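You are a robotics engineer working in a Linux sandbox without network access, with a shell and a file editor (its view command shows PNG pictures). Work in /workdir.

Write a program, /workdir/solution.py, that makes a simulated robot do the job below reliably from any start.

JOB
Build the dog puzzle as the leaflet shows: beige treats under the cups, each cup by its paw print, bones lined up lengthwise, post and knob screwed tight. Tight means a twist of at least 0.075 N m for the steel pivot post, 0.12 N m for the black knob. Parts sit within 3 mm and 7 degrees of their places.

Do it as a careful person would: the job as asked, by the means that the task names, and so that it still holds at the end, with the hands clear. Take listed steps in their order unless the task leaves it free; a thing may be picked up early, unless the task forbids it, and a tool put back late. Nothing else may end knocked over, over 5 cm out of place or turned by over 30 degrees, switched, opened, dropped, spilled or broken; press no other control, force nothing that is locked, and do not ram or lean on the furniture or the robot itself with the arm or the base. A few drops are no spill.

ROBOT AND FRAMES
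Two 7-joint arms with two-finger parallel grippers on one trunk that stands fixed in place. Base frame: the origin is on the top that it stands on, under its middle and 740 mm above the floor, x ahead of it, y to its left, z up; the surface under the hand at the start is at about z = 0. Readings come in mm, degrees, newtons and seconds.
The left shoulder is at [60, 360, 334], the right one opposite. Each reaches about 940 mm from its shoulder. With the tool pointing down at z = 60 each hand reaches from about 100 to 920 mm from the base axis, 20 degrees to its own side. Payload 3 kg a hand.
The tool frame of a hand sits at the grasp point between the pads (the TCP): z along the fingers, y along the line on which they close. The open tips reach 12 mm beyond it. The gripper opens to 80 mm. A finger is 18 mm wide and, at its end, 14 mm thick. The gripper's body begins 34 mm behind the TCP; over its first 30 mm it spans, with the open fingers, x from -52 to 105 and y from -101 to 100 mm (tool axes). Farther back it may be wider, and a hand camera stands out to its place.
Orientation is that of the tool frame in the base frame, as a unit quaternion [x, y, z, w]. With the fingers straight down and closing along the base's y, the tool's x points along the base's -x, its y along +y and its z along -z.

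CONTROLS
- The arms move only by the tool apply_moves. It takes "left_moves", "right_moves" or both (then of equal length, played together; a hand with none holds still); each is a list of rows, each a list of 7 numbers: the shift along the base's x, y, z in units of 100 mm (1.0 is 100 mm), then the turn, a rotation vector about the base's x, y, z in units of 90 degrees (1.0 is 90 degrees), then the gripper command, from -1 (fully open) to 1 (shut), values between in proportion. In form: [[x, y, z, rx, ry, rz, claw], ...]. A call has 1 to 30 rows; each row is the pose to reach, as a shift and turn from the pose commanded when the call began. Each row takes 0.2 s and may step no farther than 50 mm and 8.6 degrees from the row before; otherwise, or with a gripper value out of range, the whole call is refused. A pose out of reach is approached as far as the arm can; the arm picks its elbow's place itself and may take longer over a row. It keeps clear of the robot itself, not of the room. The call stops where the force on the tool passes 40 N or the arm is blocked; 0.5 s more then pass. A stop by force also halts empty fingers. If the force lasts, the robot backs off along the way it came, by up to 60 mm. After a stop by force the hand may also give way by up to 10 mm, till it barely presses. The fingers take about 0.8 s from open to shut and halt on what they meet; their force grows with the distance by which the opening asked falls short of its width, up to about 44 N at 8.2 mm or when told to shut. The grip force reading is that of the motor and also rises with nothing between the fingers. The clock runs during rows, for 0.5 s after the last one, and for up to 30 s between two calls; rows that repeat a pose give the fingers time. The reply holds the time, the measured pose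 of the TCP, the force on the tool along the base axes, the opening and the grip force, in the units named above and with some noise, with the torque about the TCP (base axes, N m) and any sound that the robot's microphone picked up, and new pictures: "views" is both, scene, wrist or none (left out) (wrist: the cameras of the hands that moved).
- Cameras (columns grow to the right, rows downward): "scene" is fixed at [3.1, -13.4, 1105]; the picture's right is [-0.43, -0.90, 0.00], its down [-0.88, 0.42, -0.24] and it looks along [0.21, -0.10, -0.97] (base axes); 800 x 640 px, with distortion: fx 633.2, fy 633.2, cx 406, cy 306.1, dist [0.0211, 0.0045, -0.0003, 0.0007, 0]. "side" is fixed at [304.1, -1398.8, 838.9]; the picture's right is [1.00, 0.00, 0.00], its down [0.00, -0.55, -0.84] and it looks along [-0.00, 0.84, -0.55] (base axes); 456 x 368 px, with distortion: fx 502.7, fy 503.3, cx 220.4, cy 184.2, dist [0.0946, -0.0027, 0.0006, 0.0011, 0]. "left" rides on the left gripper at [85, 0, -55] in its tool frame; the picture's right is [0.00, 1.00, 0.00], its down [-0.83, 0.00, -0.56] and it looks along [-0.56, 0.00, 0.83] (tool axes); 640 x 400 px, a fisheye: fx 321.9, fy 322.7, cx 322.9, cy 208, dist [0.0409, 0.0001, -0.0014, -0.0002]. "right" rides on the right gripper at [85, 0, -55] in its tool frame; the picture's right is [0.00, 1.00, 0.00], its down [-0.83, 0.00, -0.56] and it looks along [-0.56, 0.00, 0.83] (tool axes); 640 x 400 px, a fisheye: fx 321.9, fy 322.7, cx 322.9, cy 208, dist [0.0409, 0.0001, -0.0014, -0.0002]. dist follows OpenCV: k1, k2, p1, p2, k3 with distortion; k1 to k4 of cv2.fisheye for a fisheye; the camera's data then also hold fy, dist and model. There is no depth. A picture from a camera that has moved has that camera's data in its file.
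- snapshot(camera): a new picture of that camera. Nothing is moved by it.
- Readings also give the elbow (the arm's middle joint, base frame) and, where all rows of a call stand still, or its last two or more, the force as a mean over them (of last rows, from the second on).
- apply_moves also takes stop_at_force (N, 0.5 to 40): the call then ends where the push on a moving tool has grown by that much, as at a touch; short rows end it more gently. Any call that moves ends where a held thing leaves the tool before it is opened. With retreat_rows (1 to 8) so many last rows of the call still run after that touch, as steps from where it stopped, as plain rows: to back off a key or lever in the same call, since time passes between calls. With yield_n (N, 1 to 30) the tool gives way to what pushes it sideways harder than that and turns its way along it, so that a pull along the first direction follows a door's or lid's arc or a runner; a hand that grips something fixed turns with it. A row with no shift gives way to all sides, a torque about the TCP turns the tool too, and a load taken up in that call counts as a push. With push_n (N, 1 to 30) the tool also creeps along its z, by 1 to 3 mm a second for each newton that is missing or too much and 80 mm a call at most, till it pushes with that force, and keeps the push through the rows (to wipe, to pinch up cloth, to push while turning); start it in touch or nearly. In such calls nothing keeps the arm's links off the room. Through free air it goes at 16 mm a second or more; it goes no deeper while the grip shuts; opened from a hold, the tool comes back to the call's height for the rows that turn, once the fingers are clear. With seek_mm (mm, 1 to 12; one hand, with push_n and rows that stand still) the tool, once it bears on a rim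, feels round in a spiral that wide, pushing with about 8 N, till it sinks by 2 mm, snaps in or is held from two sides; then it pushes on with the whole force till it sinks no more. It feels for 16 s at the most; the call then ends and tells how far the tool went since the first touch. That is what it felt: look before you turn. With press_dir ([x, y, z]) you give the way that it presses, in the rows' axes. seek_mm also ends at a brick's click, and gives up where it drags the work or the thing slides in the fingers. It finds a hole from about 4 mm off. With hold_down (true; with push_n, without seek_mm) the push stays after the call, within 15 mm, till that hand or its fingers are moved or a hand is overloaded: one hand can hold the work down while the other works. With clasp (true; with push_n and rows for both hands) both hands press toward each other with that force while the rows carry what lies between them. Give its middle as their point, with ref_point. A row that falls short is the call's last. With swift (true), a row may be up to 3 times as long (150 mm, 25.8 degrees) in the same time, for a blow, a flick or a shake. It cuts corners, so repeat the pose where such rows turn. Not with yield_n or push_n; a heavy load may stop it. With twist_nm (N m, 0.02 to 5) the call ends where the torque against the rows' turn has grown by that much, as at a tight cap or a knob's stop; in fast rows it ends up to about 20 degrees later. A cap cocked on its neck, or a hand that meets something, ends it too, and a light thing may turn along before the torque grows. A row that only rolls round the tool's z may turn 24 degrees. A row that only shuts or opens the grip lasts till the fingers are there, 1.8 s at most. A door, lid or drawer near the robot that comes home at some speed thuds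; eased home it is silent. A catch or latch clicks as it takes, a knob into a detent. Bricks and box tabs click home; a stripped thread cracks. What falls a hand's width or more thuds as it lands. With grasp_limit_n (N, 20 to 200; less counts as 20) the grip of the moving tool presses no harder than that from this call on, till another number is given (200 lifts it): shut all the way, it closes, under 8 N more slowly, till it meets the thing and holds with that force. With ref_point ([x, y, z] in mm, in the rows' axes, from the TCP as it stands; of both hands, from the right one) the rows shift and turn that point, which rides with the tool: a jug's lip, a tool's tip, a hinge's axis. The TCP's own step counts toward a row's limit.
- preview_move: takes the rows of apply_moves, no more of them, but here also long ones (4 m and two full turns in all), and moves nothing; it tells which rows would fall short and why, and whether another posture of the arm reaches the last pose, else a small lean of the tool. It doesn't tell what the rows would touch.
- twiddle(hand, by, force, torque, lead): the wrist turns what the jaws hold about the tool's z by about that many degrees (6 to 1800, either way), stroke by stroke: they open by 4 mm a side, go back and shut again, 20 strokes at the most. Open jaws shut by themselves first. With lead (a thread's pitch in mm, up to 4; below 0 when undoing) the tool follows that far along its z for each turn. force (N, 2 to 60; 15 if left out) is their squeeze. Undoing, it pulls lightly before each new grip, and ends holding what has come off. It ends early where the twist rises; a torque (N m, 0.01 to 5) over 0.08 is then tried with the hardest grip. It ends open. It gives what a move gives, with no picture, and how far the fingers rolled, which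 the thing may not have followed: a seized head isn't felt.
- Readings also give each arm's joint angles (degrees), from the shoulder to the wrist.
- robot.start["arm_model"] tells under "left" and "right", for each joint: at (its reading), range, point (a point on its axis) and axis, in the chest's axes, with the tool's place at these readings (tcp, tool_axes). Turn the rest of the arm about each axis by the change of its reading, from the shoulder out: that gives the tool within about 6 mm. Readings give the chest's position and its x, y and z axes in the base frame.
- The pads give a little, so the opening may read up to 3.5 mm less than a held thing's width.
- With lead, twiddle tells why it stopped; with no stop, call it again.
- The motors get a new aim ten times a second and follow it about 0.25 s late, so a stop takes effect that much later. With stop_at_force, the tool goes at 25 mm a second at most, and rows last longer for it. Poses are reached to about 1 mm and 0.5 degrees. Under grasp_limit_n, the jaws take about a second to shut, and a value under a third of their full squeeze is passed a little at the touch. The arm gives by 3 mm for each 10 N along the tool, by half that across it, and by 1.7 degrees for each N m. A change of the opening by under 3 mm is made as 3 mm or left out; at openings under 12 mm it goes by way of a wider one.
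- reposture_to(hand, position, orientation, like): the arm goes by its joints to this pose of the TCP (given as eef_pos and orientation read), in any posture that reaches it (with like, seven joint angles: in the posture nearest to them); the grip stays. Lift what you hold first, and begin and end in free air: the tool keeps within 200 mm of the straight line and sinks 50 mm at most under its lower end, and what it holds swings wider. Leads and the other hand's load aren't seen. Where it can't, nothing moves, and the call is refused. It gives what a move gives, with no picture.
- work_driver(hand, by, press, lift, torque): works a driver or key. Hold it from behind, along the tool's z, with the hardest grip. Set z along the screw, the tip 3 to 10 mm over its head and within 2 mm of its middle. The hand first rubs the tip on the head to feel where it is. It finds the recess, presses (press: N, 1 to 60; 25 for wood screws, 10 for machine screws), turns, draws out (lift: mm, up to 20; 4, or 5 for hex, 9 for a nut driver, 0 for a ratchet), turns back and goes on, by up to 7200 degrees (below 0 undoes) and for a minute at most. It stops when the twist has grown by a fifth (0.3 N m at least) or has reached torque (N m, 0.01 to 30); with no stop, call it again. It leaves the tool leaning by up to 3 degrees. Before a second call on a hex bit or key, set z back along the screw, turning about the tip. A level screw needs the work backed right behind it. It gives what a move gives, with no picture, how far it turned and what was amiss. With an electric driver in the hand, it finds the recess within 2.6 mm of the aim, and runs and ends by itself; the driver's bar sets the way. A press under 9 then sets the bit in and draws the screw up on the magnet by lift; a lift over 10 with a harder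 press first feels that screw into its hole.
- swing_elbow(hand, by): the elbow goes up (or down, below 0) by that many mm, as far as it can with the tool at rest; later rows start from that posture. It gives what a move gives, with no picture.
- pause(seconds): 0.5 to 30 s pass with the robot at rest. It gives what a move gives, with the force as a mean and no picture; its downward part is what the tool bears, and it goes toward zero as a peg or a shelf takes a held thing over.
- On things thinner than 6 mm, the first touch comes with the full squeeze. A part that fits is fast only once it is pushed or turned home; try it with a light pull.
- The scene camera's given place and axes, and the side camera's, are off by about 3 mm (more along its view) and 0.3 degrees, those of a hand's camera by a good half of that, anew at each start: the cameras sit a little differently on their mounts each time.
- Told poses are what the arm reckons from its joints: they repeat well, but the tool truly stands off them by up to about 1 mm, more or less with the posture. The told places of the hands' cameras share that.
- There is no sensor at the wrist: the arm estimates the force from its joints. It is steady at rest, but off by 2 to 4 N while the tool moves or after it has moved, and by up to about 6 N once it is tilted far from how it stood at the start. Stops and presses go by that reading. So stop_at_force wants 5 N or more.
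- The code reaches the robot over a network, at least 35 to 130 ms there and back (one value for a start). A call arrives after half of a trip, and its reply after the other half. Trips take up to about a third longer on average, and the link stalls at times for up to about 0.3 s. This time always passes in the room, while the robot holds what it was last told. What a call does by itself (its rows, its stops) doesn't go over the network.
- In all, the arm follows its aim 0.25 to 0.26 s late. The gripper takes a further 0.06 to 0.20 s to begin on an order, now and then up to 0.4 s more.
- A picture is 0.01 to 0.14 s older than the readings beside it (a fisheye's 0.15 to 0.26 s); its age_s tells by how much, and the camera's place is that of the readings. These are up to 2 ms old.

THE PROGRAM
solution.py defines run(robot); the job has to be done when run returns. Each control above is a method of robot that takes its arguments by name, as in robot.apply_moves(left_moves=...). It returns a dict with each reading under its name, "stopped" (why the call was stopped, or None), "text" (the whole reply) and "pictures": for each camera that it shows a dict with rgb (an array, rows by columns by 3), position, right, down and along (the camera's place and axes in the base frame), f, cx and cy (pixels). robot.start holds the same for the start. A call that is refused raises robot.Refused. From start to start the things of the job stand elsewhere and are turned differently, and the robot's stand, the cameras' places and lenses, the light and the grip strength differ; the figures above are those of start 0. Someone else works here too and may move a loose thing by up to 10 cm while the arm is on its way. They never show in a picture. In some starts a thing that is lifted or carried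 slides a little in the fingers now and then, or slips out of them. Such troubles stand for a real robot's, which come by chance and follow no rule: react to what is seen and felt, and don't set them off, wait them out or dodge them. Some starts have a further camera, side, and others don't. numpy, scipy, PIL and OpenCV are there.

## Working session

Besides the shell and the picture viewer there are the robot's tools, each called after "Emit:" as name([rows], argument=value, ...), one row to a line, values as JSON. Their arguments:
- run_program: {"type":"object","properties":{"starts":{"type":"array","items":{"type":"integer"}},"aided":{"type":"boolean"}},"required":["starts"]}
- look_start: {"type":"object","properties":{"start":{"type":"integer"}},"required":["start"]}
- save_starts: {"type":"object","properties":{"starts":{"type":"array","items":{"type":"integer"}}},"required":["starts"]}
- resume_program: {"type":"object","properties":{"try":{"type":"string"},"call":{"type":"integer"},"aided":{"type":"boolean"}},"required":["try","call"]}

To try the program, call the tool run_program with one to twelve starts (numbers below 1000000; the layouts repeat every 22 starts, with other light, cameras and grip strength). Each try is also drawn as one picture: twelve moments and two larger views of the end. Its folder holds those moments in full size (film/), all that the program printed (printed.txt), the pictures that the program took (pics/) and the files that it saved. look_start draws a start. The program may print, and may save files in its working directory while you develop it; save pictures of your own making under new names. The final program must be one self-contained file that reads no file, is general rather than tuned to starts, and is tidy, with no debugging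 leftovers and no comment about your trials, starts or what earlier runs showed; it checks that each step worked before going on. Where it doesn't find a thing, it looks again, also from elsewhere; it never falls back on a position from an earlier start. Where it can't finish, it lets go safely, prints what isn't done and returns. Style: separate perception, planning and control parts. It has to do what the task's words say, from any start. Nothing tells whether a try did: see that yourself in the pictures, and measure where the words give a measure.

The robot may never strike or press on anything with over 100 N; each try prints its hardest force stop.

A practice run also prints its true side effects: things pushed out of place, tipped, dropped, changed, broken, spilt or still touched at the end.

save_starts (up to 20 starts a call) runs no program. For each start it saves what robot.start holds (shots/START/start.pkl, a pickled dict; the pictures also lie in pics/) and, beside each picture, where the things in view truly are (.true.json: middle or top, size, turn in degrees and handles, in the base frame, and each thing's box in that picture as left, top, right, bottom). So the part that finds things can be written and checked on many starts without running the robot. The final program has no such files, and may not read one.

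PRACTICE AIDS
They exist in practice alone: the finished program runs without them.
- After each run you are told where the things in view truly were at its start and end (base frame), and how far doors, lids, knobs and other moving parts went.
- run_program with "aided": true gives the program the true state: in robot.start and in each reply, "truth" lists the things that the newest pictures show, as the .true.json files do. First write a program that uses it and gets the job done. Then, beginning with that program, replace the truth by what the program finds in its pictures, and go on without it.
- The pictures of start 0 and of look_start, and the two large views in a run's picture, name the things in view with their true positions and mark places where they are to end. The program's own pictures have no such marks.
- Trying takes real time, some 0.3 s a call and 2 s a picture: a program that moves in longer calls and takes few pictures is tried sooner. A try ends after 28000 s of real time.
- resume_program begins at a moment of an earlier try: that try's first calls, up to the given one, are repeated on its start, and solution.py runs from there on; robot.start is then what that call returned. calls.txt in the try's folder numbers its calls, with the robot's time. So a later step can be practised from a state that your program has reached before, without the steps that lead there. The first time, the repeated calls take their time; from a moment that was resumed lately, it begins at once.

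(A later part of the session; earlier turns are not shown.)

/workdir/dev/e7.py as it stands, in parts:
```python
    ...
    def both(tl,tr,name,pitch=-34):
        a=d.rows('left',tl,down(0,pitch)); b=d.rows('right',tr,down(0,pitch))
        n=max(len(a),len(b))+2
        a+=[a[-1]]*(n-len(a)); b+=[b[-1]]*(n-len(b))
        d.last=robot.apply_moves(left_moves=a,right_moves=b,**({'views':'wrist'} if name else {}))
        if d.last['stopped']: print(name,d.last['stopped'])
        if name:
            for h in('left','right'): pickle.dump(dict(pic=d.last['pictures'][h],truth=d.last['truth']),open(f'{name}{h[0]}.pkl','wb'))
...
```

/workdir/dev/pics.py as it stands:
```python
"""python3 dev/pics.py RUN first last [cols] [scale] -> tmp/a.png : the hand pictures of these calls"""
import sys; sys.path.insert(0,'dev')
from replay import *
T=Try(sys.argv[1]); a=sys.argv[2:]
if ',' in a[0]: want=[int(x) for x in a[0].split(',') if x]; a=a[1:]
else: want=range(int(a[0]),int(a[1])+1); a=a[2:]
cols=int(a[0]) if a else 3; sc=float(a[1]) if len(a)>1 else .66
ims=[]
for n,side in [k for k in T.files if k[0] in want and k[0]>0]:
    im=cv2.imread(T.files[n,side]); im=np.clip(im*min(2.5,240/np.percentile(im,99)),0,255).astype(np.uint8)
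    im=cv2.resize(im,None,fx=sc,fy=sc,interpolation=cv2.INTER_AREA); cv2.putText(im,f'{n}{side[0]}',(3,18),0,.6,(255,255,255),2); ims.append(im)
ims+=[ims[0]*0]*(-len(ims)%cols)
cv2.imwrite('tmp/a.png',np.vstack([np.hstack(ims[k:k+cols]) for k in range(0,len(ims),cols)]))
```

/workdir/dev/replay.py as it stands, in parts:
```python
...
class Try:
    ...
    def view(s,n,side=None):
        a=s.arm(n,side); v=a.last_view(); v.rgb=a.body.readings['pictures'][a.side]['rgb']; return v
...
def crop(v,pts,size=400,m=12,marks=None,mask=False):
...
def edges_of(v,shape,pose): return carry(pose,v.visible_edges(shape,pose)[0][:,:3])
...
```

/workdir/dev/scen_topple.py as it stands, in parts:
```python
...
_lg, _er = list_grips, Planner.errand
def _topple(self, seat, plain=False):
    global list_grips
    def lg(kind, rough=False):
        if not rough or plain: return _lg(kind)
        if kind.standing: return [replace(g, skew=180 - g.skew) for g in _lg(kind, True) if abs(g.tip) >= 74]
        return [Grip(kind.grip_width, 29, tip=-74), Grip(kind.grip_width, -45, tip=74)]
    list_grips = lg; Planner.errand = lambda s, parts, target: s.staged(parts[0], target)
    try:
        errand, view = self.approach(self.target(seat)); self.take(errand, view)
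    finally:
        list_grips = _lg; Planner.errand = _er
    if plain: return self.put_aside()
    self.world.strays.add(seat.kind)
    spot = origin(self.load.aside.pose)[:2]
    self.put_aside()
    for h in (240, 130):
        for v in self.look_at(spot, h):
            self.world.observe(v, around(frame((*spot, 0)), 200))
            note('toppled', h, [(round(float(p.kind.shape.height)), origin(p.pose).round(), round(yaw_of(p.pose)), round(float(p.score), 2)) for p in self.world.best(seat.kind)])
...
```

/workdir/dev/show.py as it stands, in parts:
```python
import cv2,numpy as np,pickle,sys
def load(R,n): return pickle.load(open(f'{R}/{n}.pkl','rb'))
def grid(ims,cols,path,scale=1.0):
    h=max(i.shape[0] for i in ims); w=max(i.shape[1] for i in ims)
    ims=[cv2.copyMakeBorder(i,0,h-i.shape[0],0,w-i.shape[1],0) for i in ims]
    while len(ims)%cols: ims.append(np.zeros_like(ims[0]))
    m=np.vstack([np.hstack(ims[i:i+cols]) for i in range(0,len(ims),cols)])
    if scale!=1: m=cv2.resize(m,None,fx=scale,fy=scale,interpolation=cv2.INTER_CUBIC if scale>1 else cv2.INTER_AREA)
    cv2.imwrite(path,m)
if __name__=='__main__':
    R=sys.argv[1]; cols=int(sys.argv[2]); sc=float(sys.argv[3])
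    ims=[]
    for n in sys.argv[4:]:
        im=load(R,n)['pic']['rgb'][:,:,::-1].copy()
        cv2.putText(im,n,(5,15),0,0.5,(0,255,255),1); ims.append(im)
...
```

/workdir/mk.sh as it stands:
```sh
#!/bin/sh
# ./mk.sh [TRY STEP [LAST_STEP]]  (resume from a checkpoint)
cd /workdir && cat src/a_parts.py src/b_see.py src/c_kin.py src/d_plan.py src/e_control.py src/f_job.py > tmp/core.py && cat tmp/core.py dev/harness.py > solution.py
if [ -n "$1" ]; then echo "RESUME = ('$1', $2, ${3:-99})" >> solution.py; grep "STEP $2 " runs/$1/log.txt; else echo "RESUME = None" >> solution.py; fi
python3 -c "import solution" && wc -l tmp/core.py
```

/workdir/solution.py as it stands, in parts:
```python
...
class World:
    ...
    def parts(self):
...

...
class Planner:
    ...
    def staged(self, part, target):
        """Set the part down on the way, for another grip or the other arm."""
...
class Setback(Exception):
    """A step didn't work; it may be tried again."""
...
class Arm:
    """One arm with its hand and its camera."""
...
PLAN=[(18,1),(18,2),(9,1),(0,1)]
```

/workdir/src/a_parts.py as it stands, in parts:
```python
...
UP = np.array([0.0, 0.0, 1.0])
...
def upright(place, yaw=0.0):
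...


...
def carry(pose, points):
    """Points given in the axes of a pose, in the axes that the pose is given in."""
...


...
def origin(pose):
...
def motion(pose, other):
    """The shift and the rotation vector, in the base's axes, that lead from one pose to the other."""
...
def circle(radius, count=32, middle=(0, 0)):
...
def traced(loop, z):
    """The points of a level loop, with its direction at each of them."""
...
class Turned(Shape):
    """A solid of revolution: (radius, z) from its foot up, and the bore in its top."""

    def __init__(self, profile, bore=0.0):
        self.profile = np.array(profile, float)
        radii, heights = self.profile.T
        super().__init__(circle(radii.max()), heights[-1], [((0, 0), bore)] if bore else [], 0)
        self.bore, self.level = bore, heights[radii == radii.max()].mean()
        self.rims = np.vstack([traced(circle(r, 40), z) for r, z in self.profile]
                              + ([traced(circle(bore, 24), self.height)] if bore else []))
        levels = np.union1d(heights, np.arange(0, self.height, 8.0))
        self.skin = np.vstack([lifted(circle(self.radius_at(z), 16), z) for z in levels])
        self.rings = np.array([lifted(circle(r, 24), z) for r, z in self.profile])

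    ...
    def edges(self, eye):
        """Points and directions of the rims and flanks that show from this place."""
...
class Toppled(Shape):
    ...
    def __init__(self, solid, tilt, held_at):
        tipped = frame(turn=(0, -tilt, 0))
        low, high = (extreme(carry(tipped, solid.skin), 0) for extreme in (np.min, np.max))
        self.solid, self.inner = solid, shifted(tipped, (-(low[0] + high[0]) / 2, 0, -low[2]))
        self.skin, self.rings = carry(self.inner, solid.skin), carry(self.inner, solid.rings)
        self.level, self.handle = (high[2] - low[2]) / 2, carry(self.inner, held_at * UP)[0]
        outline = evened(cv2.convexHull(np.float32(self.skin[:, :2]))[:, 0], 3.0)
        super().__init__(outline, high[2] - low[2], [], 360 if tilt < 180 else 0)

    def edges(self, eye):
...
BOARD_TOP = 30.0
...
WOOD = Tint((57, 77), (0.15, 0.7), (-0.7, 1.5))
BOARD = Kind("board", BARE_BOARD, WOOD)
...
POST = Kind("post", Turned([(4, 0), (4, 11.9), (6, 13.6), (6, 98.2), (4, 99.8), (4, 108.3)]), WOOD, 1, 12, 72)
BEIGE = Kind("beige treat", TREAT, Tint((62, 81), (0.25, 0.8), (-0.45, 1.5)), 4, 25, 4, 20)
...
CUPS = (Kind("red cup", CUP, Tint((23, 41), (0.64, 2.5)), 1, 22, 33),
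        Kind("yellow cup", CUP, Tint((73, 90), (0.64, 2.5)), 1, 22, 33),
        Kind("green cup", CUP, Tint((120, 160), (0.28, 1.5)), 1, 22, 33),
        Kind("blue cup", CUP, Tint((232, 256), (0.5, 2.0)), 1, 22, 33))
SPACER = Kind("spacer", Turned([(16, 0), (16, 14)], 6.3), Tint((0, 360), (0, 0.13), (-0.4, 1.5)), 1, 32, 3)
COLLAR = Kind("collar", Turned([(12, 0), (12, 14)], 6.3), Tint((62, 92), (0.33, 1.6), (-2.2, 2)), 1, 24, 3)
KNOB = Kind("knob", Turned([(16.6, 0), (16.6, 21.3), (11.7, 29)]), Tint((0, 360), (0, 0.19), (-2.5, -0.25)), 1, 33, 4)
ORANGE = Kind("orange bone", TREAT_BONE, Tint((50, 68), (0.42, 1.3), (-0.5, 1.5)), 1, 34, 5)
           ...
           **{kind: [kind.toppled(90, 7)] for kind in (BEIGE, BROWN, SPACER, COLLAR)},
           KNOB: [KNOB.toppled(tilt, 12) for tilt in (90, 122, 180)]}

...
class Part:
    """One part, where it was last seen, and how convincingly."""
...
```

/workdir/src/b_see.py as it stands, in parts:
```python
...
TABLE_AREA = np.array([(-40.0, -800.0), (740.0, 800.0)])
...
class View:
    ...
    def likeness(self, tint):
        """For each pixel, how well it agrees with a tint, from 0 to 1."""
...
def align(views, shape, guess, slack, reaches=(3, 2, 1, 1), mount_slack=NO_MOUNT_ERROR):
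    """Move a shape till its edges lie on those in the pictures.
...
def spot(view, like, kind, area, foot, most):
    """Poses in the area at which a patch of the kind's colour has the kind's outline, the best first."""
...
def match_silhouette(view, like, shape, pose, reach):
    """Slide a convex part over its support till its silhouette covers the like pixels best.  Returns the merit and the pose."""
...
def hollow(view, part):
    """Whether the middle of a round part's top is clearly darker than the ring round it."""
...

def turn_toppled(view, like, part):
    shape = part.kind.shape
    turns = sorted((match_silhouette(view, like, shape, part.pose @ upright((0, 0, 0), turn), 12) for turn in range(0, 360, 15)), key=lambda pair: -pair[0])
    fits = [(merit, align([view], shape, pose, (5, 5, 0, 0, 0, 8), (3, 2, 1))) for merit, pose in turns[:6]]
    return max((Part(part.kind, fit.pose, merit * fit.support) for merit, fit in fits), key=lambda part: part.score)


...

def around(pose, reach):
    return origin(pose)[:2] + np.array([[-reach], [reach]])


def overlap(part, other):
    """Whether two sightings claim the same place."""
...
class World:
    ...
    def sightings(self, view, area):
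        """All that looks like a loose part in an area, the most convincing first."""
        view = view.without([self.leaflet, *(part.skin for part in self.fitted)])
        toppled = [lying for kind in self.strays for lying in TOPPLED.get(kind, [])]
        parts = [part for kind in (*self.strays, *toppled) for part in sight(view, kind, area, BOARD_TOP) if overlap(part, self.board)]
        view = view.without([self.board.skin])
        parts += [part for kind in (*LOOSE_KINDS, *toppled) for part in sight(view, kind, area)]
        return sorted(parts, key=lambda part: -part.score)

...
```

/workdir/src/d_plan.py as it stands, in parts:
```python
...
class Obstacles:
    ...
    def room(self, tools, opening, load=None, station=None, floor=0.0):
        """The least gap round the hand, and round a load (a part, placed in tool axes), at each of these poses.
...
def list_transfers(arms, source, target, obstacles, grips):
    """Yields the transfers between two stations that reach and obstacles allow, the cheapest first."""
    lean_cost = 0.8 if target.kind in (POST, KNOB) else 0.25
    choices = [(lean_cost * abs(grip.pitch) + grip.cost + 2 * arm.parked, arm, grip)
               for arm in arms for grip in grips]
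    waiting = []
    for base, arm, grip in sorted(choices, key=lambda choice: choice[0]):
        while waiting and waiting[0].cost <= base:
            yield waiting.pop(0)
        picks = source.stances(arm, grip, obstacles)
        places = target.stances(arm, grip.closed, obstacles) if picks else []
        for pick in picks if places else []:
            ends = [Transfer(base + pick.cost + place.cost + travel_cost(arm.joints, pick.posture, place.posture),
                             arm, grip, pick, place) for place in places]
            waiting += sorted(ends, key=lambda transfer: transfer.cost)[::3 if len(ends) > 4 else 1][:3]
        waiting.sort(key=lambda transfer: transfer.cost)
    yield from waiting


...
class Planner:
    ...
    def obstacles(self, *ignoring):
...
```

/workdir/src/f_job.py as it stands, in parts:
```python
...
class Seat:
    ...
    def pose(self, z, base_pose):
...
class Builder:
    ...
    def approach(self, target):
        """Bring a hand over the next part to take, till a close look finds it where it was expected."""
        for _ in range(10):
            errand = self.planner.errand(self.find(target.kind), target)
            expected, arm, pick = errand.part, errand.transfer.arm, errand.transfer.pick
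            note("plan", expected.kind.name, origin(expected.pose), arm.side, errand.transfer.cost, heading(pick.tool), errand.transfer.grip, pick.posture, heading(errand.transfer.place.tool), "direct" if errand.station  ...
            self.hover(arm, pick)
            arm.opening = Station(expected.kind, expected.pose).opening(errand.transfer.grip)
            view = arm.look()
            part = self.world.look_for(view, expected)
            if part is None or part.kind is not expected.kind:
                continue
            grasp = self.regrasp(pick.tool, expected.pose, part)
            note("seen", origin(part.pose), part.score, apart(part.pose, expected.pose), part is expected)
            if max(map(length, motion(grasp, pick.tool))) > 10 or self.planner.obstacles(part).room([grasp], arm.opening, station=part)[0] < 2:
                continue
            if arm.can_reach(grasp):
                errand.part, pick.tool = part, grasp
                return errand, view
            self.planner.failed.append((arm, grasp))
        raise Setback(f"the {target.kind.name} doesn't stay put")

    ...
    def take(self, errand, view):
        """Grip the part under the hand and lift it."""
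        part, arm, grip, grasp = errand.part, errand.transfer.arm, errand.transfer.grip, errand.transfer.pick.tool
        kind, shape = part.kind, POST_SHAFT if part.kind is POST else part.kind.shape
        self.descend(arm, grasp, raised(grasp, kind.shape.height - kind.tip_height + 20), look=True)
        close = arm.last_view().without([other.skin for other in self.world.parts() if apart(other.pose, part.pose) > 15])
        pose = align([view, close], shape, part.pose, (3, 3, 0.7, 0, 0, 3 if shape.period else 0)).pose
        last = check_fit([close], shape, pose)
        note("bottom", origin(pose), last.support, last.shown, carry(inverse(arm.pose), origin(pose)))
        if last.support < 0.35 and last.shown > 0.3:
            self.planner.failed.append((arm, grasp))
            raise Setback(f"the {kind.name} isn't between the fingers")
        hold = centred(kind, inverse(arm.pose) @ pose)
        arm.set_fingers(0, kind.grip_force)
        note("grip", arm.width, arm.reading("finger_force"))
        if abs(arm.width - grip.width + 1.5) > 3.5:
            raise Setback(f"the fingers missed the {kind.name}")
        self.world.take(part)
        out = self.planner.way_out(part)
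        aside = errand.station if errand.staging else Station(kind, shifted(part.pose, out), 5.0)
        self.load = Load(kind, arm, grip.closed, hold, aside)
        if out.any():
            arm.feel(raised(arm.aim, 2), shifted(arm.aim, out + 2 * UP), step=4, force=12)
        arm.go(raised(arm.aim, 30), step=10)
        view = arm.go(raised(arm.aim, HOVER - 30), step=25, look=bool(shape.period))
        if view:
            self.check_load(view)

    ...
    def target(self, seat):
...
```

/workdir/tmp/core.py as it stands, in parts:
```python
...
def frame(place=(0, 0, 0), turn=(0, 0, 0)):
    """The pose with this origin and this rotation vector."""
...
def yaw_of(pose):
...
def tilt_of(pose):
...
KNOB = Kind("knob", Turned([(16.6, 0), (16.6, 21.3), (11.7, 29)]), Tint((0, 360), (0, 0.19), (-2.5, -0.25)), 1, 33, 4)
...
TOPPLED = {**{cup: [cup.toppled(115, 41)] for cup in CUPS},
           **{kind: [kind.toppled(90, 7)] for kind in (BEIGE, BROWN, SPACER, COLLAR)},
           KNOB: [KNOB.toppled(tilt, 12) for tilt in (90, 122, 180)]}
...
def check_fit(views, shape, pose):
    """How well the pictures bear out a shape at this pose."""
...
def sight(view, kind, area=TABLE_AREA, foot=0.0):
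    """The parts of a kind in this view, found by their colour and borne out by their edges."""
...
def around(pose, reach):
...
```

View /workdir/tmp/a.png

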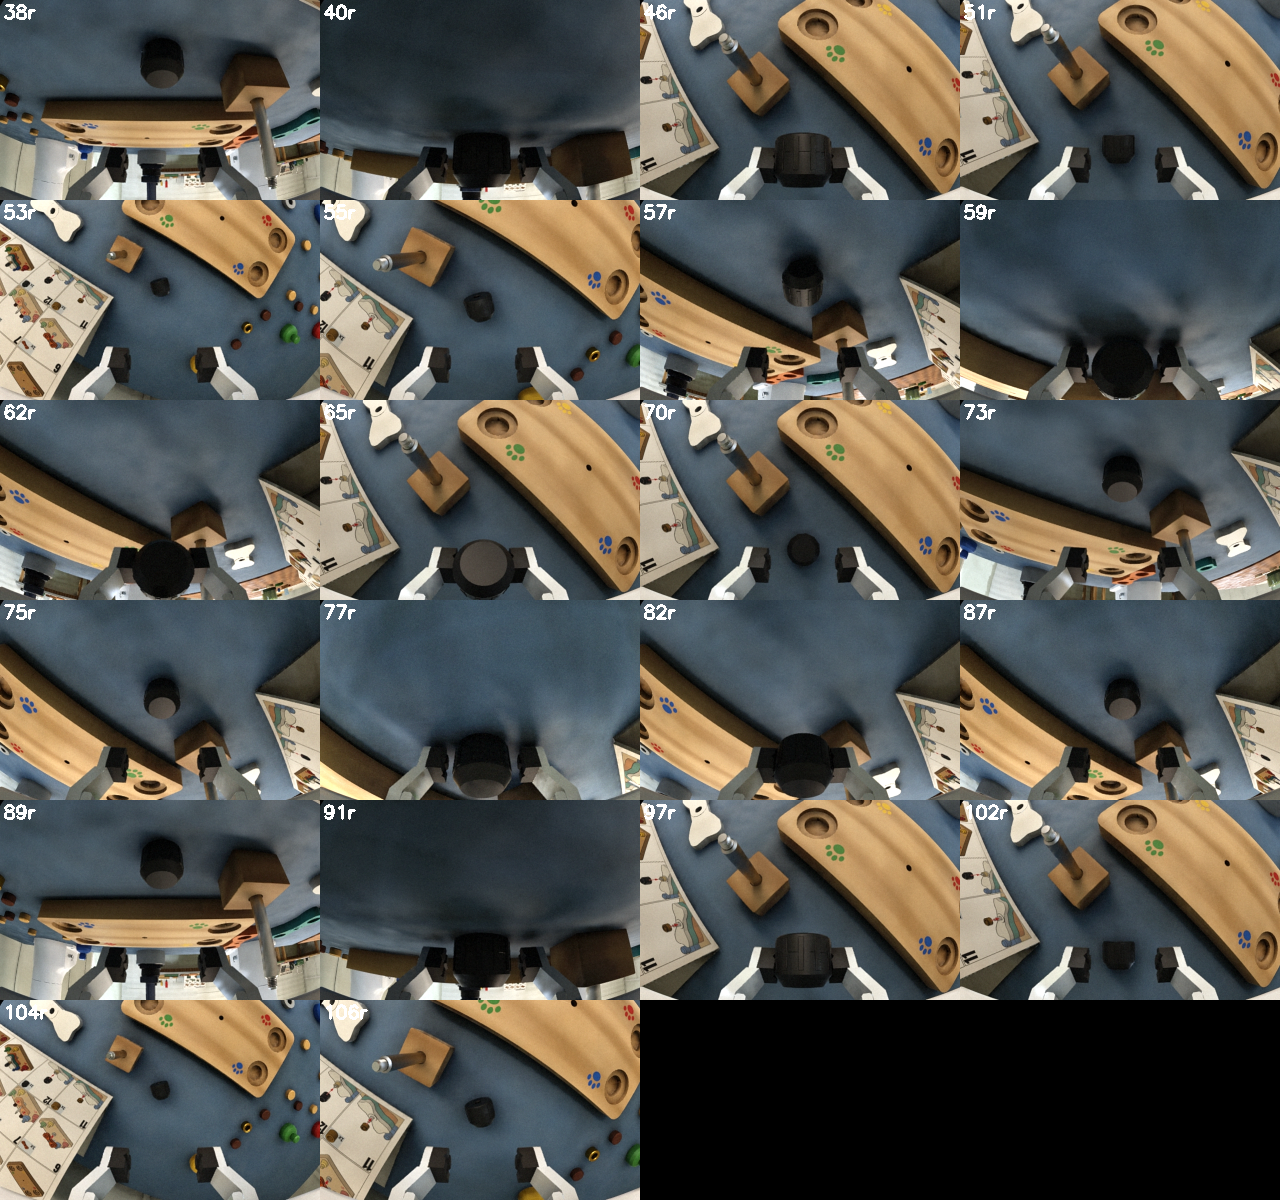

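```bash
cd /workdir && sed -i 's/if abs(g.tip) >= 74/if abs(g.tip) >= 60/' dev/scen_topple.py && python3 - <<'E'
p='dev/scen_topple.py'; s=open(p).read()
s=s.replace("Planner.errand = lambda s, parts, target: s.staged(parts[0], target)","Planner.errand = lambda s, parts, target: s.staged(parts[0], target) or _no()")
s=s.replace("def _topple(","def _no(): raise Setback('cannot topple')\ndef _topple(")
open(p,'w').write(s)
E
./mk.sh && cat dev/scen_topple.py >> solution.py && echo "PLAN=[(18,2),(9,1),(0,1)]" >> solution.py && python3 -c "import solution"
```

```text
2075 tmp/core.py
```

Emit:
run_program(starts=[50], aided=true)

```text
start 50: the program ran to its end; ended at 572 s after 274 calls; force stops 0; side effects: none; picture: runs/037_start50/film.png
truly, at the start (base frame, mm): puzzle board middle [285.0, -228.0, 15.0], turned -80.0 degrees; beige dog treat middle [180.0, 17.0, 8.0], turned -89.0 degrees; red hiding cup middle [328.0, 164.0, 26.0], turned -161.0 degrees; beige dog treat middle [372.0, -23.0, 8.0], turned 85.0 degrees; blue hiding cup middle [184.0, 182.0, 26.0], turned -113.0 degrees; beige dog treat middle [383.0, 45.0, 8.0], turned -89.0 degrees; yellow hiding cup middle [441.0, -250.0, 26.0], turned -15.0 degrees; beige dog treat middle [256.0, 15.0, 8.0], turned -114.0 degrees; green hiding cup middle [413.0, 233.0, 26.0], turned 114.0 degrees; orange treat bone middle [111.0, -509.0, 11.0], turned -126.0 degrees; brown dog treat middle [436.0, -24.0, 8.0], turned -36.0 degrees; brown dog treat middle [342.0, 100.0, 8.0], turned -99.0 degrees; teal treat bone middle [286.0, -523.0, 11.0], turned -99.0 degrees; brown dog treat middle [487.0, -176.0, 8.0], turned 107.0 degrees; brown dog treat middle [477.0, 27.0, 8.0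], turned 28.0 degrees; white cover bone middle [452.0, -482.0, 8.0], turned 24.0 degrees
truly, at the end (base frame, mm): puzzle board middle [285.0, -228.0, 15.0], turned -80.0 degrees; beige dog treat middle [180.0, 17.0, 8.0], turned -89.0 degrees; red hiding cup middle [328.0, 164.0, 26.0], turned -161.0 degrees; beige dog treat middle [372.0, -23.0, 8.0], turned 85.0 degrees; blue hiding cup middle [184.0, 182.0, 26.0], turned -113.0 degrees; beige dog treat middle [396.0, 50.0, 12.0], turned 179.0 degrees; yellow hiding cup middle [441.0, -250.0, 26.0], turned -15.0 degrees; beige dog treat middle [256.0, 15.0, 8.0], turned -114.0 degrees; green hiding cup middle [413.0, 233.0, 26.0], turned 114.0 degrees; orange treat bone middle [111.0, -509.0, 11.0], turned -126.0 degrees; brown dog treat middle [436.0, -24.0, 8.0], turned -36.0 degrees; brown dog treat middle [342.0, 100.0, 8.0], turned -99.0 degrees; teal treat bone middle [286.0, -523.0, 11.0], turned -99.0 degrees; brown dog treat middle [487.0, -176.0, 8.0], turned 107.0 degrees; brown dog treat middle [477.0, 27.0, 8.0], turned 28.0 degrees; white cover bone middle [452.0, -482.0, 8.0], turned 24.0 degrees
```

```bash
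cd /workdir && grep -v "^ " runs/037_start50/log.txt | grep -v "lower\|grip " | sed 's/np.float64//g; s/Grip(width=//; s/side=0.0, //; s/offset=[^,]*, //' | cut -c1-170 | tail -n +7 | head -80
```

```text
#29 t67 held [-0.9 -0.7 -0.6] [0.3 1.0 -0.0] 0.88 0.71 33.90
#34 t76 plan knob [495.4 -77.7 0.0] right 52.67 150.00 33, pitch=29, skew=0.0, tip=-74) [27.8 25.9 -1.4 120.2 30.3 55.1 -145.8] 90.00 [495.0 -78.0 0.0]
#36 t80 seen [494.2 -77.5 0.0] 0.63 1.27 False
#38 t84 bottom [494.4 -77.6 0.2] 0.63 1.00 [8.9 0.0 16.4]
#44 t94 held [-0.3 0.0 0.1] [0.0 0.1 -0.0] 0.84 0.71 32.90
#51 t106 toppled 240 [(33, array([498., -79.,   0.]), -91, 0.66)]
#53 t110 toppled 130 [(33, array([498., -79.,   0.]), -89, 0.66)]
#53 t110 plan knob [498.0 -78.8 0.0] right 46.30 90.51 33, pitch=16, skew=180, tip=-61) [40.9 19.5 -7.6 135.3 45.2 22.7 -98.2] 90.00 [495.0 -78.0 0.0]
#55 t116 seen [498.2 -78.0 0.0] 0.67 0.80 False
#57 t122 bottom [498.2 -78.3 0.3] 0.83 0.90 [2.3 -0.4 16.2]
#60 t126 held [0.9 -0.3 0.5] [0.1 0.0 -0.3] 0.74 0.64 32.90
#63 t131 held [0.9 -0.1 0.7] [0.0 0.7 0.1] 0.88 0.59 32.90
#70 t144 toppled 240 [(29, array([496., -64.,   0.]), 0, 0.8)]
#72 t148 toppled 130 [(29, array([496., -64.,   0.]), 0, 0.64)]
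#72 t148 plan knob [495.5 -64.1 0.0] right 43.42 30.00 33, pitch=16, skew=0, tip=-61) [49.6 20.5 -11.2 140.8 22.2 3.4 -12.4] 90.00 [495.0 -78.0 0.0]
#74 t157 seen [495.6 -64.0 0.0] 0.77 0.13 False
#76 t163 bottom [495.5 -63.9 0.1] 0.80 1.00 [4.6 0.3 15.5]
#84 t173 held [0.6 0.0 -0.3] [-0.1 -1.4 0.0] 0.88 0.70 33.60
#89 t182 plan knob [492.3 -80.2 0.0] right 44.61 87.06 33, pitch=16, skew=0, tip=-61) [42.6 19.0 -8.2 136.4 47.0 21.1 -95.7] 75.00 [495.0 -78.0 0.0]
#92 t189 seen [491.4 -80.1 0.0] 0.44 0.88 False
#92 t189 plan knob [491.4 -80.1 0.0] right 43.71 97.55 33, pitch=16, skew=0, tip=-61) [40.2 19.1 -6.9 135.4 43.4 24.6 -103.4] 90.00 [495.0 -78.0 0.0]
#94 t194 seen [494.6 -78.9 0.0] 0.42 3.44 False
#94 t194 plan knob [494.6 -78.9 0.0] right 45.83 -128.81 33, pitch=16, skew=0, tip=-61) [33.6 24.4 0.5 122.0 -6.5 49.2 -192.2] 90.00 [495.0 -78.0 0.0]
#96 t201 seen [491.7 -81.9 0.0] 0.50 4.22 False
#96 t201 plan knob [491.7 -81.9 0.0] right 44.73 97.89 33, pitch=16, skew=0, tip=-61) [39.9 19.0 -6.9 135.5 43.3 24.8 -103.9] 90.00 [495.0 -78.0 0.0]
#98 t208 seen [494.0 -78.5 0.0] 0.45 4.15 False
#98 t208 plan knob [494.0 -78.5 0.0] right 45.77 -132.09 33, pitch=16, skew=0, tip=-61) [33.5 24.4 0.4 121.9 -5.3 49.4 -190.0] 90.00 [495.0 -78.0 0.0]
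#100 t215 seen [491.9 -81.6 0.0] 0.54 3.81 False
#100 t215 plan knob [491.9 -81.6 0.0] right 44.70 98.73 33, pitch=16, skew=0, tip=-61) [39.7 19.1 -6.8 135.3 43.0 25.1 -104.4] 90.00 [495.0 -78.0 0.0]
#102 t222 seen [492.1 -79.8 0.0] 0.44 1.82 False
#104 t228 bottom [492.2 -79.7 -0.0] 0.71 0.85 [4.9 -0.6 14.4]
#107 t233 held [0.3 -0.1 0.4] [0.0 -2.8 0.1] 0.87 0.59 33.90
#110 t238 held [0.4 -0.0 0.4] [0.0 -1.0 -0.1] 0.83 0.57 33.90
#115 t247 plan knob [493.7 -78.9 0.0] right 46.32 91.74 33, pitch=16, skew=0, tip=-61) [41.5 19.4 -7.5 135.4 45.2 22.8 -98.7] 90.00 [495.0 -78.0 0.0]
#118 t254 seen [494.1 -78.3 0.0] 0.69 0.71 False
#120 t260 bottom [494.3 -79.1 0.9] 0.68 0.91 [7.5 -0.6 14.1]
#123 t264 held [-0.8 -0.0 -0.5] [0.0 0.4 -0.4] 0.72 0.77 32.90
#126 t269 held [-0.3 -0.2 0.4] [0.1 0.6 -0.2] 0.84 0.75 32.90
#131 t278 plan knob [492.6 -83.8 0.0] right 43.73 25.00 33, pitch=16, skew=0, tip=-61) [6.1 20.7 19.0 139.6 -52.9 7.6 49.8] -0.00 [495.0 -78.0 0.0]
#136 t289 plan knob [492.8 -82.7 0.0] left 3.12 -105.00 33, pitch=0, skew=0.0, tip=0.0) [45.6 32.0 -0.0 111.7 0.0 36.4 -59.4] -110.09 direct
#141 t300 seen [493.0 -84.3 0.0] 0.52 1.68 False
#143 t306 bottom [493.1 -84.1 0.4] 0.88 1.00 [0.4 -0.2 15.7]
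#148 t312 held [-0.6 -0.4 -0.3] [-0.0 0.4 -0.0] 0.97 0.76 33.60
#153 t321 SCEN spacer 1
#153 t321 plan spacer [472.9 141.2 0.0] left 0.48 -105.00 32, pitch=0, skew=0.0, tip=0.0) [27.9 14.1 -0.0 143.5 0.0 22.5 -77.2] -105.00 [445.0 97.0 0.0]
#155 t329 seen [476.0 140.0 0.0] 0.56 3.34 False
#157 t334 bottom [476.1 140.0 0.2] 0.82 1.00 [-0.1 0.5 14.8]
#162 t340 held [-1.1 0.3 -0.3] [-0.0 0.4 0.0] 0.80 0.76 30.40
#167 t348 plan spacer [445.3 97.2 0.0] left 39.43 -105.00 32, pitch=29, skew=0.0, tip=-74) [33.7 14.4 -3.1 141.6 64.0 32.2 -132.1] -105.00 [445.0 97.0 0.0]
#169 t354 seen [445.0 96.0 0.0] 0.40 1.21 False
#171 t360 bottom [445.1 95.8 -0.1] 0.63 1.00 [8.3 0.1 15.5]
#177 t370 held [0.4 -0.1 0.4] [0.1 1.5 0.0] 0.88 0.76 30.40
#184 t382 toppled 240 [(32, array([440.,  93.,   0.]), 73, 0.75)]
#186 t386 toppled 130 [(32, array([440.,  93.,   0.]), 74, 0.68)]
#186 t386 plan spacer [440.4 92.8 0.0] right 37.09 74.46 32, pitch=16, skew=0, tip=-61) [61.0 27.1 -8.6 125.7 38.1 15.6 -56.4] 105.00 [445.0 97.0 0.0]
#190 t397 seen [439.5 92.8 0.0] 0.81 0.92 False
#192 t402 bottom [439.6 93.4 -0.6] 0.84 0.97 [4.0 -0.4 16.2]
#195 t407 held [0.0 0.1 -0.2] [-0.0 0.5 0.1] 0.69 0.83 30.40
#198 t412 held [-0.0 -0.0 -0.5] [0.0 0.1 0.0] 0.77 0.81 30.40
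#203 t420 plan spacer [445.1 92.2 0.0] left 3.42 -105.00 32, pitch=0, skew=0.0, tip=0.0) [34.8 14.3 -0.0 143.2 0.1 22.6 -70.3] -110.09 direct
#207 t432 seen [446.3 91.7 0.0] 0.64 1.32 False
#209 t438 bottom [446.5 91.6 -0.0] 0.80 1.00 [-0.4 -0.1 15.2]
#214 t444 held [-0.6 0.1 -0.1] [0.1 0.6 -0.0] 0.81 0.74 30.40
#219 t452 SCEN beige treat 1
#219 t452 plan beige treat [381.9 45.3 0.0] left 0.17 -120.00 25, pitch=0, skew=0.0, tip=0.0) [44.3 12.0 -0.0 146.7 0.1 21.3 -75.7] -120.00 [395.0 47.0 0.0]
#221 t458 seen [382.9 44.7 0.0] 0.65 1.14 False
#223 t464 bottom [383.3 45.0 0.7] 0.98 1.00 [-0.5 0.2 15.5]
#228 t470 held [-0.3 -0.2 -0.5] [0.0 -0.3 0.0] 0.82 0.67 22.00
#233 t479 plan beige treat [395.3 47.1 0.0] right 40.52 -165.00 25, pitch=29, skew=0.0, tip=-74) [46.5 30.5 -0.5 111.2 16.3 64.8 -159.5] 90.00 [395.0 47.0 0.0]
#238 t493 seen [394.0 48.0 0.0] 0.62 1.58 False
#240 t500 bottom [394.7 48.0 0.7] 0.88 1.00 [9.3 -0.3 16.1]
#246 t511 held [-0.1 0.0 0.3] [0.0 -0.5 -0.0] 0.76 0.71 21.70
#247 t514 TILTED beige dog treat [395.0 46.0 21.0] 74 176.00
#248 t516 TILTED beige dog treat [395.0 46.0 13.0] 74 176.00
#253 t525 toppled 240 [(25, array([395.,  51.,   0.]), 84, 0.67), (14, array([255.,  15.,   0.]), 0, 0.58), (14, array([371., -23.,   0.]), 0, 0.57), (25, array([303., -6
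#255 t530 toppled 130 [(25, array([395.,  50.,   0.]), 89, 0.82), (14, array([372., -22.,   0.]), 0, 0.68), (14, array([255.,  16.,   0.]), 0, 0.58), (25, array([303., -6
#255 t530 plan beige treat [254.7 15.7 0.0] left 6.25 -120.00 25, pitch=0, skew=0.0, tip=0.0) [60.6 5.9 -0.2 156.7 0.1 17.4 -59.6] -140.09 direct
#259 t542 seen [255.8 14.6 0.0] 0.64 1.53 False
#261 t549 bottom [256.2 14.8 0.5] 0.97 1.00 [-0.1 0.6 15.9]
#266 t556 held [-0.3 -0.8 -0.6] [0.2 -0.9 0.0] 0.88 0.70 22.00
```

```bash
cd /workdir && grep "#25[35] .*toppled" runs/037_start50/log.txt; cat > tmp/v.py <<'E'
import sys; sys.path.insert(0,'dev')
from replay import *
import time
T=Try('037_start50')
ims=[]
for n,c in ((70,(496,-64)),(72,(496,-64)),(74,(496,-64)),(89,(492,-80)),(92,(492,-80)),(94,(492,-80)),(96,(492,-80)),(98,(492,-80)),(131,(493,-84)),(136,(493,-84))):
    v=T.view(n); area=around(frame((*c,0)),30); t=time.time()
    ps=[max(sight(v,k,area),key=lambda p:p.score,default=None) for k in (KNOB,*TOPPLED[KNOB])]
    print(n,[p and (round(p.score,2),round(yaw_of(p.pose))) for p in ps],round(time.time()-t,1))
    b=max(filter(None,ps),key=lambda p:p.score)
    for mk in (None,[edges_of(v,b.kind.shape,b.pose)]):
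        im=crop(v,b.skin,240,8,mk); im=(255*(im/255.)**.6).astype(np.uint8); ims.append(cv2.resize(im,(240,240)))
cv2.imwrite('tmp/a.png',np.vstack([np.hstack([ims[2*k+j] for k in range(r,r+5)]) for r in (0,5) for j in (0,1)]))
E
python3 tmp/v.py | sed 's/np.float64//g'
```

```text
#253 t525 toppled 240 [(25, array([395.,  51.,   0.]), 84, 0.67), (14, array([255.,  15.,   0.]), 0, 0.58), (14, array([371., -23.,   0.]), 0, 0.57), (25, array([303., -64.,  30.]), -73, 0.22)]
#255 t530 toppled 130 [(25, array([395.,  50.,   0.]), 89, 0.82), (14, array([372., -22.,   0.]), 0, 0.68), (14, array([255.,  16.,   0.]), 0, 0.58), (25, array([303., -64.,  30.]), -73, 0.22)]
70 [None, ((0.46), -80), ((0.48), 42), ((0.78), 0)] 0.4
72 [((0.32), 0), ((0.4), 83), ((0.52), -98), ((0.61), 0)] 0.4
74 [((0.44), 0), ((0.41), 23), ((0.4), -140), ((0.77), 0)] 0.8
89 [((0.32), 0), ((0.3), 18), ((0.41), 82), ((0.49), 0)] 0.5
92 [None, ((0.31), -128), ((0.43), 101), ((0.36), 0)] 0.7
94 [None, ((0.37), 179), ((0.44), 97), ((0.37), 0)] 0.7
96 [None, ((0.3), 161), ((0.51), 97), ((0.32), 0)] 0.8
98 [None, ((0.36), -173), ((0.5), -132), ((0.37), 0)] 0.7
131 [((0.68), 0), ((0.35), -28), ((0.28), 80), ((0.84), 0)] 0.4
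136 [((0.64), 0), ((0.5), -155), ((0.48), -163), ((0.51), 0)] 0.7
```

View /workdir/tmp/a.png

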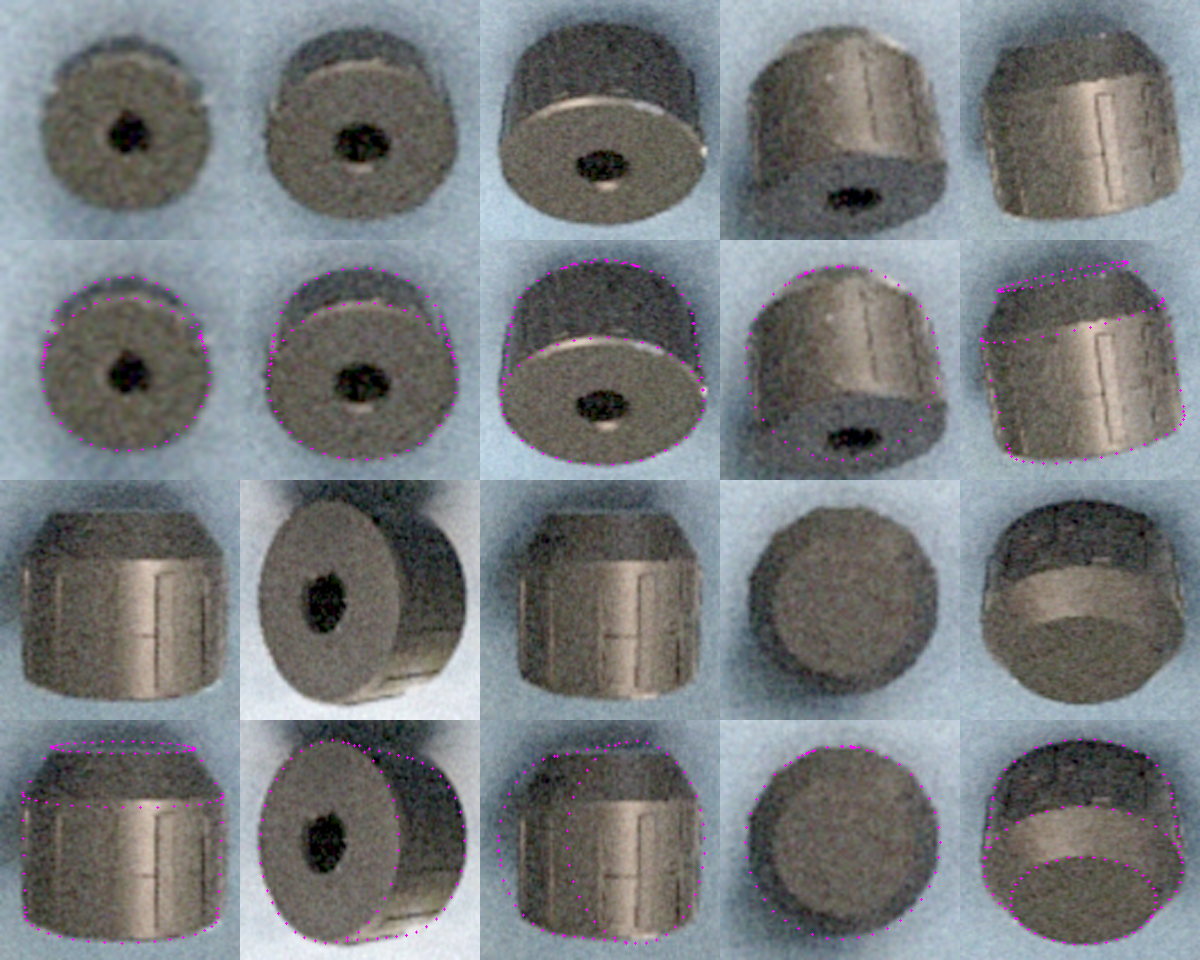

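```bash
cd /workdir && cat > dev/ed.py <<'E'
def edit(p,*pairs):
    s=open(p).read()
    for a,b in pairs:
        assert s.count(a)==1,(p,a,s.count(a))
        s=s.replace(a,b)
    open(p,'w').write(s)
def span(p,a,b):
    s=open(p).read(); i=s.index(a); return s[i:s.index(b,i)]
E
python3 - <<'E'
import sys; sys.path.insert(0,'dev')
from ed import *
edit('src/a_parts.py',
('''from its foot up, and the bore in its top."""

    def __init__(self, profile, bore=0.0):''','''from its foot up, the bore in its top and the socket in its foot."""

    def __init__(self, profile, bore=0.0, socket=0.0):'''),
('self.bore, self.level = bore, heights','self.bore, self.socket, self.level = bore, socket, heights'),
('''                              + ([traced(circle(bore, 24), self.height)] if bore else []))''',
'''                              + [traced(circle(r, 24), z) for r, z in ((bore, self.height), (socket, 0)) if r])'''),
('''        self.level, self.handle = (high[2] - low[2]) / 2, carry(self.inner, held_at * UP)[0]
''','''        self.level, self.handle, self.bore = (high[2] - low[2]) / 2, carry(self.inner, held_at * UP)[0], solid.socket
'''),
('Turned([(16, 0), (16, 14)], 6.3)','Turned([(16, 0), (16, 14)], 6.3, 6.3)'),
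('Turned([(12, 0), (12, 14)], 6.3)','Turned([(12, 0), (12, 14)], 6.3, 6.3)'),
('(11.7, 29)]), Tint','(11.7, 29)], 0, 4), Tint'))
edit('src/b_see.py',
(span('src/b_see.py','def turn_toppled(','def around('),'''def refine(view, like, part):
    """A rough sighting, bettered by the part's silhouette and then by its edges, and scored by both."""
    kind, shape = part.kind, part.kind.shape
    slack = (5, 5, 2, 0.3, 0.3, 5) if kind is BOARD else (5, 5, 0, 0, 0, 5 if shape.period else 0)
    guesses = [(part.score, part.pose @ upright((0, 0, 0), turn)) for turn in range(0, 360 if shape.period == 360 else 1, 15)]
    for reach in (45, 15) if kind is BOARD else (10,) if shape.radius < 40 else ():
        guesses = sorted((match_silhouette(view, like, shape, pose, reach) for _, pose in guesses), key=lambda guess: -guess[0])
    fits = [(merit, align([view], shape, pose, slack, (12, 8, 5, 3, 1) if kind is BOARD else (3, 2, 1))) for merit, pose in guesses[:8]]
    merit, fit = max(fits, key=lambda pair: pair[0] * pair[1].support)
    return Part(kind, upright((*origin(fit.pose)[:2], part.pose[2, 3]), yaw_of(fit.pose)), merit * fit.support)


def sight(view, kind, area=TABLE_AREA, foot=0.0):
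    """The parts of a kind in this view, found by their colour and borne out by their edges."""
    like = view.likeness(kind.tint).astype(np.float32)
    parts = [refine(view, like, part) for part in spot(view, like, kind, area, foot, kind.count + 1)]
    parts = [part for part in parts if part.score > 0.25
             and (kind.shape.period or kind in CUPS or hollow(view, part) == bool(kind.shape.bore))]
    return sorted(parts, key=lambda part: -part.score)


'''),
('''        parts = [part for kind in (*self.strays, *toppled) for part in sight(view, kind, area, BOARD_TOP) if overlap(part, self.board)]
''','''        parts = [part for kind in (*self.strays, *toppled) if kind.tint not in (WOOD, BEIGE.tint)
                 for part in sight(view, kind, area, BOARD_TOP) if overlap(part, self.board)]
'''))
edit('src/d_plan.py',
('''    lean_cost = 0.8 if target.kind in (POST, KNOB) else 0.25
''','''    lean_cost = 0.8 if source.kind in (POST, KNOB) else 0.25
'''))
edit('src/f_job.py',
('if max(map(length, motion(grasp, pick.tool))) > 10 or self.planner.obstacles(part).room([grasp], arm.opening, station=part)[0] < 2:',
'''shift, turn = map(length, motion(grasp, pick.tool))
            if shift > 10 or turn > 25 or self.planner.obstacles(part).room([grasp], arm.opening, station=part)[0] < 2:'''),
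('if last.support < 0.35 and last.shown > 0.3:','if last.support < (0.2 if kind.standing else 0.35) and last.shown > 0.3:'))
E
./mk.sh && python3 tmp/v.py | sed 's/np.float64//g'
```

```text
2073 tmp/core.py
70 [None, ((0.48), -156), ((0.41), 63), ((0.8), 0)] 0.3
72 [((0.32), 0), ((0.47), -94), ((0.41), -99), ((0.62), 0)] 0.4
74 [((0.44), 0), ((0.44), -134), ((0.38), 14), ((0.8), 0)] 0.6
89 [((0.32), 0), ((0.32), -162), ((0.47), 93), None] 0.4
92 [None, ((0.29), -127), ((0.43), 101), None] 0.6
94 [None, ((0.35), 179), ((0.44), -129), None] 0.6
96 [None, ((0.3), 160), ((0.45), 98), None] 0.6
98 [None, ((0.38), 176), ((0.4), 97), None] 0.6
131 [((0.68), 0), ((0.36), -28), ((0.25), 37), None] 0.4
136 [((0.64), 0), ((0.51), -156), ((0.41), -164), None] 0.6
```

```bash
cd /workdir && cat > tmp/v2.py <<'E'
import sys; sys.path.insert(0,'dev')
from replay import *
T=Try('037_start50')
vs=[T.view(n) for n in (89,92,94,96,98,100,102)]
sh=TOPPLED[KNOB][1].shape
p=upright((492,-80,0),97)
for it in range(3):
    f=align(vs,sh,p,(5,5,3,1,10,10),(4,3,2,1,1)); p=f.pose; print(origin(p),yaw_of(p),motion(upright((0,0,0),yaw_of(p)),p)[1],tilt_of(p@sh.inner),f.support)
for v in vs:
    like=v.likeness(KNOB.tint).astype(np.float32); m,q=match_silhouette(v,like,sh,p,6)
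    print(round(m,2),origin(q)-origin(p),round(check_fit([v],sh,p).support,2))
ims=[]
for v in vs[:6]:
    im=crop(v,carry(p,sh.skin),200,8,[edges_of(v,sh,p)]); ims.append(cv2.resize((255*(im/255.)**.6).astype(np.uint8),(200,200)))
    like=v.likeness(KNOB.tint); v.rgb=np.dstack([like*255]*3); ims.append(cv2.resize(crop(v,carry(p,sh.skin),200,8,[edges_of(v,sh,p)]),(200,200)))
cv2.imwrite('tmp/a.png',np.vstack([np.hstack(ims[::2]),np.hstack(ims[1::2])]))
E
python3 tmp/v2.py
```

```text
[492.1  -78.7    1.55] 97.31284043032454 [ 5.18  0.64 -0.  ] 127.22408084066724 0.6056547619047619
[492.1  -78.64   1.6 ] 97.29425918943623 [ 5.36  0.67 -0.  ] 127.39828456263332 0.6140888208269525
[492.09 -78.61   1.61] 97.30970420648849 [ 5.4   0.68 -0.  ] 127.44341123760047 0.6246056782334385
0.85 [ 0.   -0.53  0.  ] 0.61
0.73 [-0.42  0.02  0.  ] 0.68
0.74 [-0.41 -0.06  0.  ] 0.64
0.75 [0.71 0.2  0.  ] 0.62
0.74 [-0.42 -0.06  0.  ] 0.59
0.76 [0.72 0.16 0.  ] 0.66
0.73 [-0.42 -0.07  0.  ] 0.57
```

View /workdir/tmp/a.png

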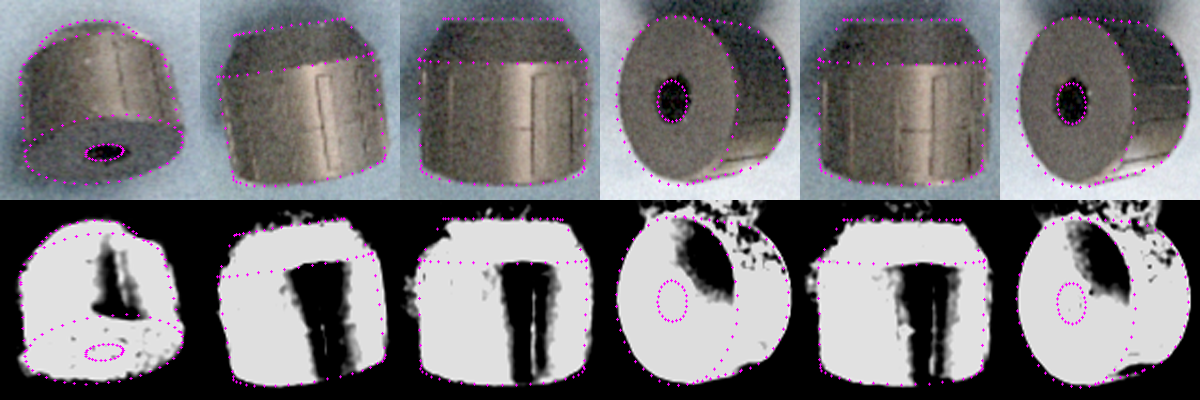

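```bash
cd /workdir && sed -i 's/for tilt in (90, 122, 180)/for tilt in (90, 127, 180)/; s/(11.7, 29)\], 0, 4), Tint((0, 360), (0, 0.19), (-2.5, -0.25))/(11.7, 29)], 0, 4.5), Tint((0, 360), (0, 0.19), (-2.5, 0.3))/' src/a_parts.py && grep -n "^KNOB" src/a_parts.py && ./mk.sh && python3 tmp/v.py | sed 's/np.float64//g'
time python3 dev/t_plan.py 1 7 11 21 2>&1 | cut -c1-400
```

```text
295:KNOB = Kind("knob", Turned([(16.6, 0), (16.6, 21.3), (11.7, 29)], 0, 4.5), Tint((0, 360), (0, 0.19), (-2.5, 0.3)), 1, 33, 4)
2073 tmp/core.py
70 [None, ((0.48), -151), ((0.41), -96), ((0.77), 0)] 0.5
72 [((0.32), 0), ((0.45), -95), ((0.37), -97), ((0.68), 0)] 0.5
74 [((0.45), 0), ((0.47), -139), ((0.5), -139), ((0.82), 0)] 0.7
89 [None, ((0.34), -10), ((0.6), 100), None] 0.7
92 [((0.31), 0), ((0.36), 25), ((0.77), 98), None] 0.6
94 [((0.28), 0), ((0.5), 6), ((0.68), 97), None] 0.9
96 [None, None, None, None] 1.3
1 [ 279. -220.] 21s ora:r-45o57s/c42->[ 495. -120.]
7 [ 286. -121.] 17s ora:r-38s/c37 col:unseen
11 [ 298. -208.] 22s ora:l-31o57s/c38->[ 495. -183.]
21 [ 303. -211.] 18s ora:r-31o57s/c32->[295.  39.]Traceback (most recent call last):
  File "/workdir/tmp/v.py", line 10, in <module>
    b=max(filter(None,ps),key=lambda p:p.score)
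ValueError: max() iterable argument is empty

real	1m26.983s
user	1m24.926s
sys	0m1.400s
```

```bash
cd /workdir && sed -i 's/(0, 0.19), (-2.5, 0.3))/(0, 0.19), (-2.5, -0.2))/' src/a_parts.py && ./mk.sh && python3 tmp/v.py | sed 's/np.float64//g'
```

```text
2073 tmp/core.py
70 [None, ((0.48), 68), ((0.42), 62), ((0.77), 0)] 0.4
72 [((0.32), 0), ((0.46), -95), ((0.37), -97), ((0.69), 0)] 0.5
74 [((0.44), 0), ((0.43), -141), ((0.51), -139), ((0.8), 0)] 0.8
89 [((0.33), 0), ((0.29), -1), ((0.58), 100), None] 0.5
92 [None, ((0.29), -128), ((0.61), 98), None] 0.8
94 [None, ((0.45), 177), ((0.57), 98), None] 0.8
96 [None, ((0.34), 7), ((0.52), 97), None] 0.8
98 [((0.25), 0), ((0.44), -176), ((0.54), 99), None] 0.8
131 [((0.67), 0), ((0.36), -28), ((0.27), -105), None] 0.4
136 [((0.65), 0), ((0.53), -156), ((0.44), -163), None] 0.8
```

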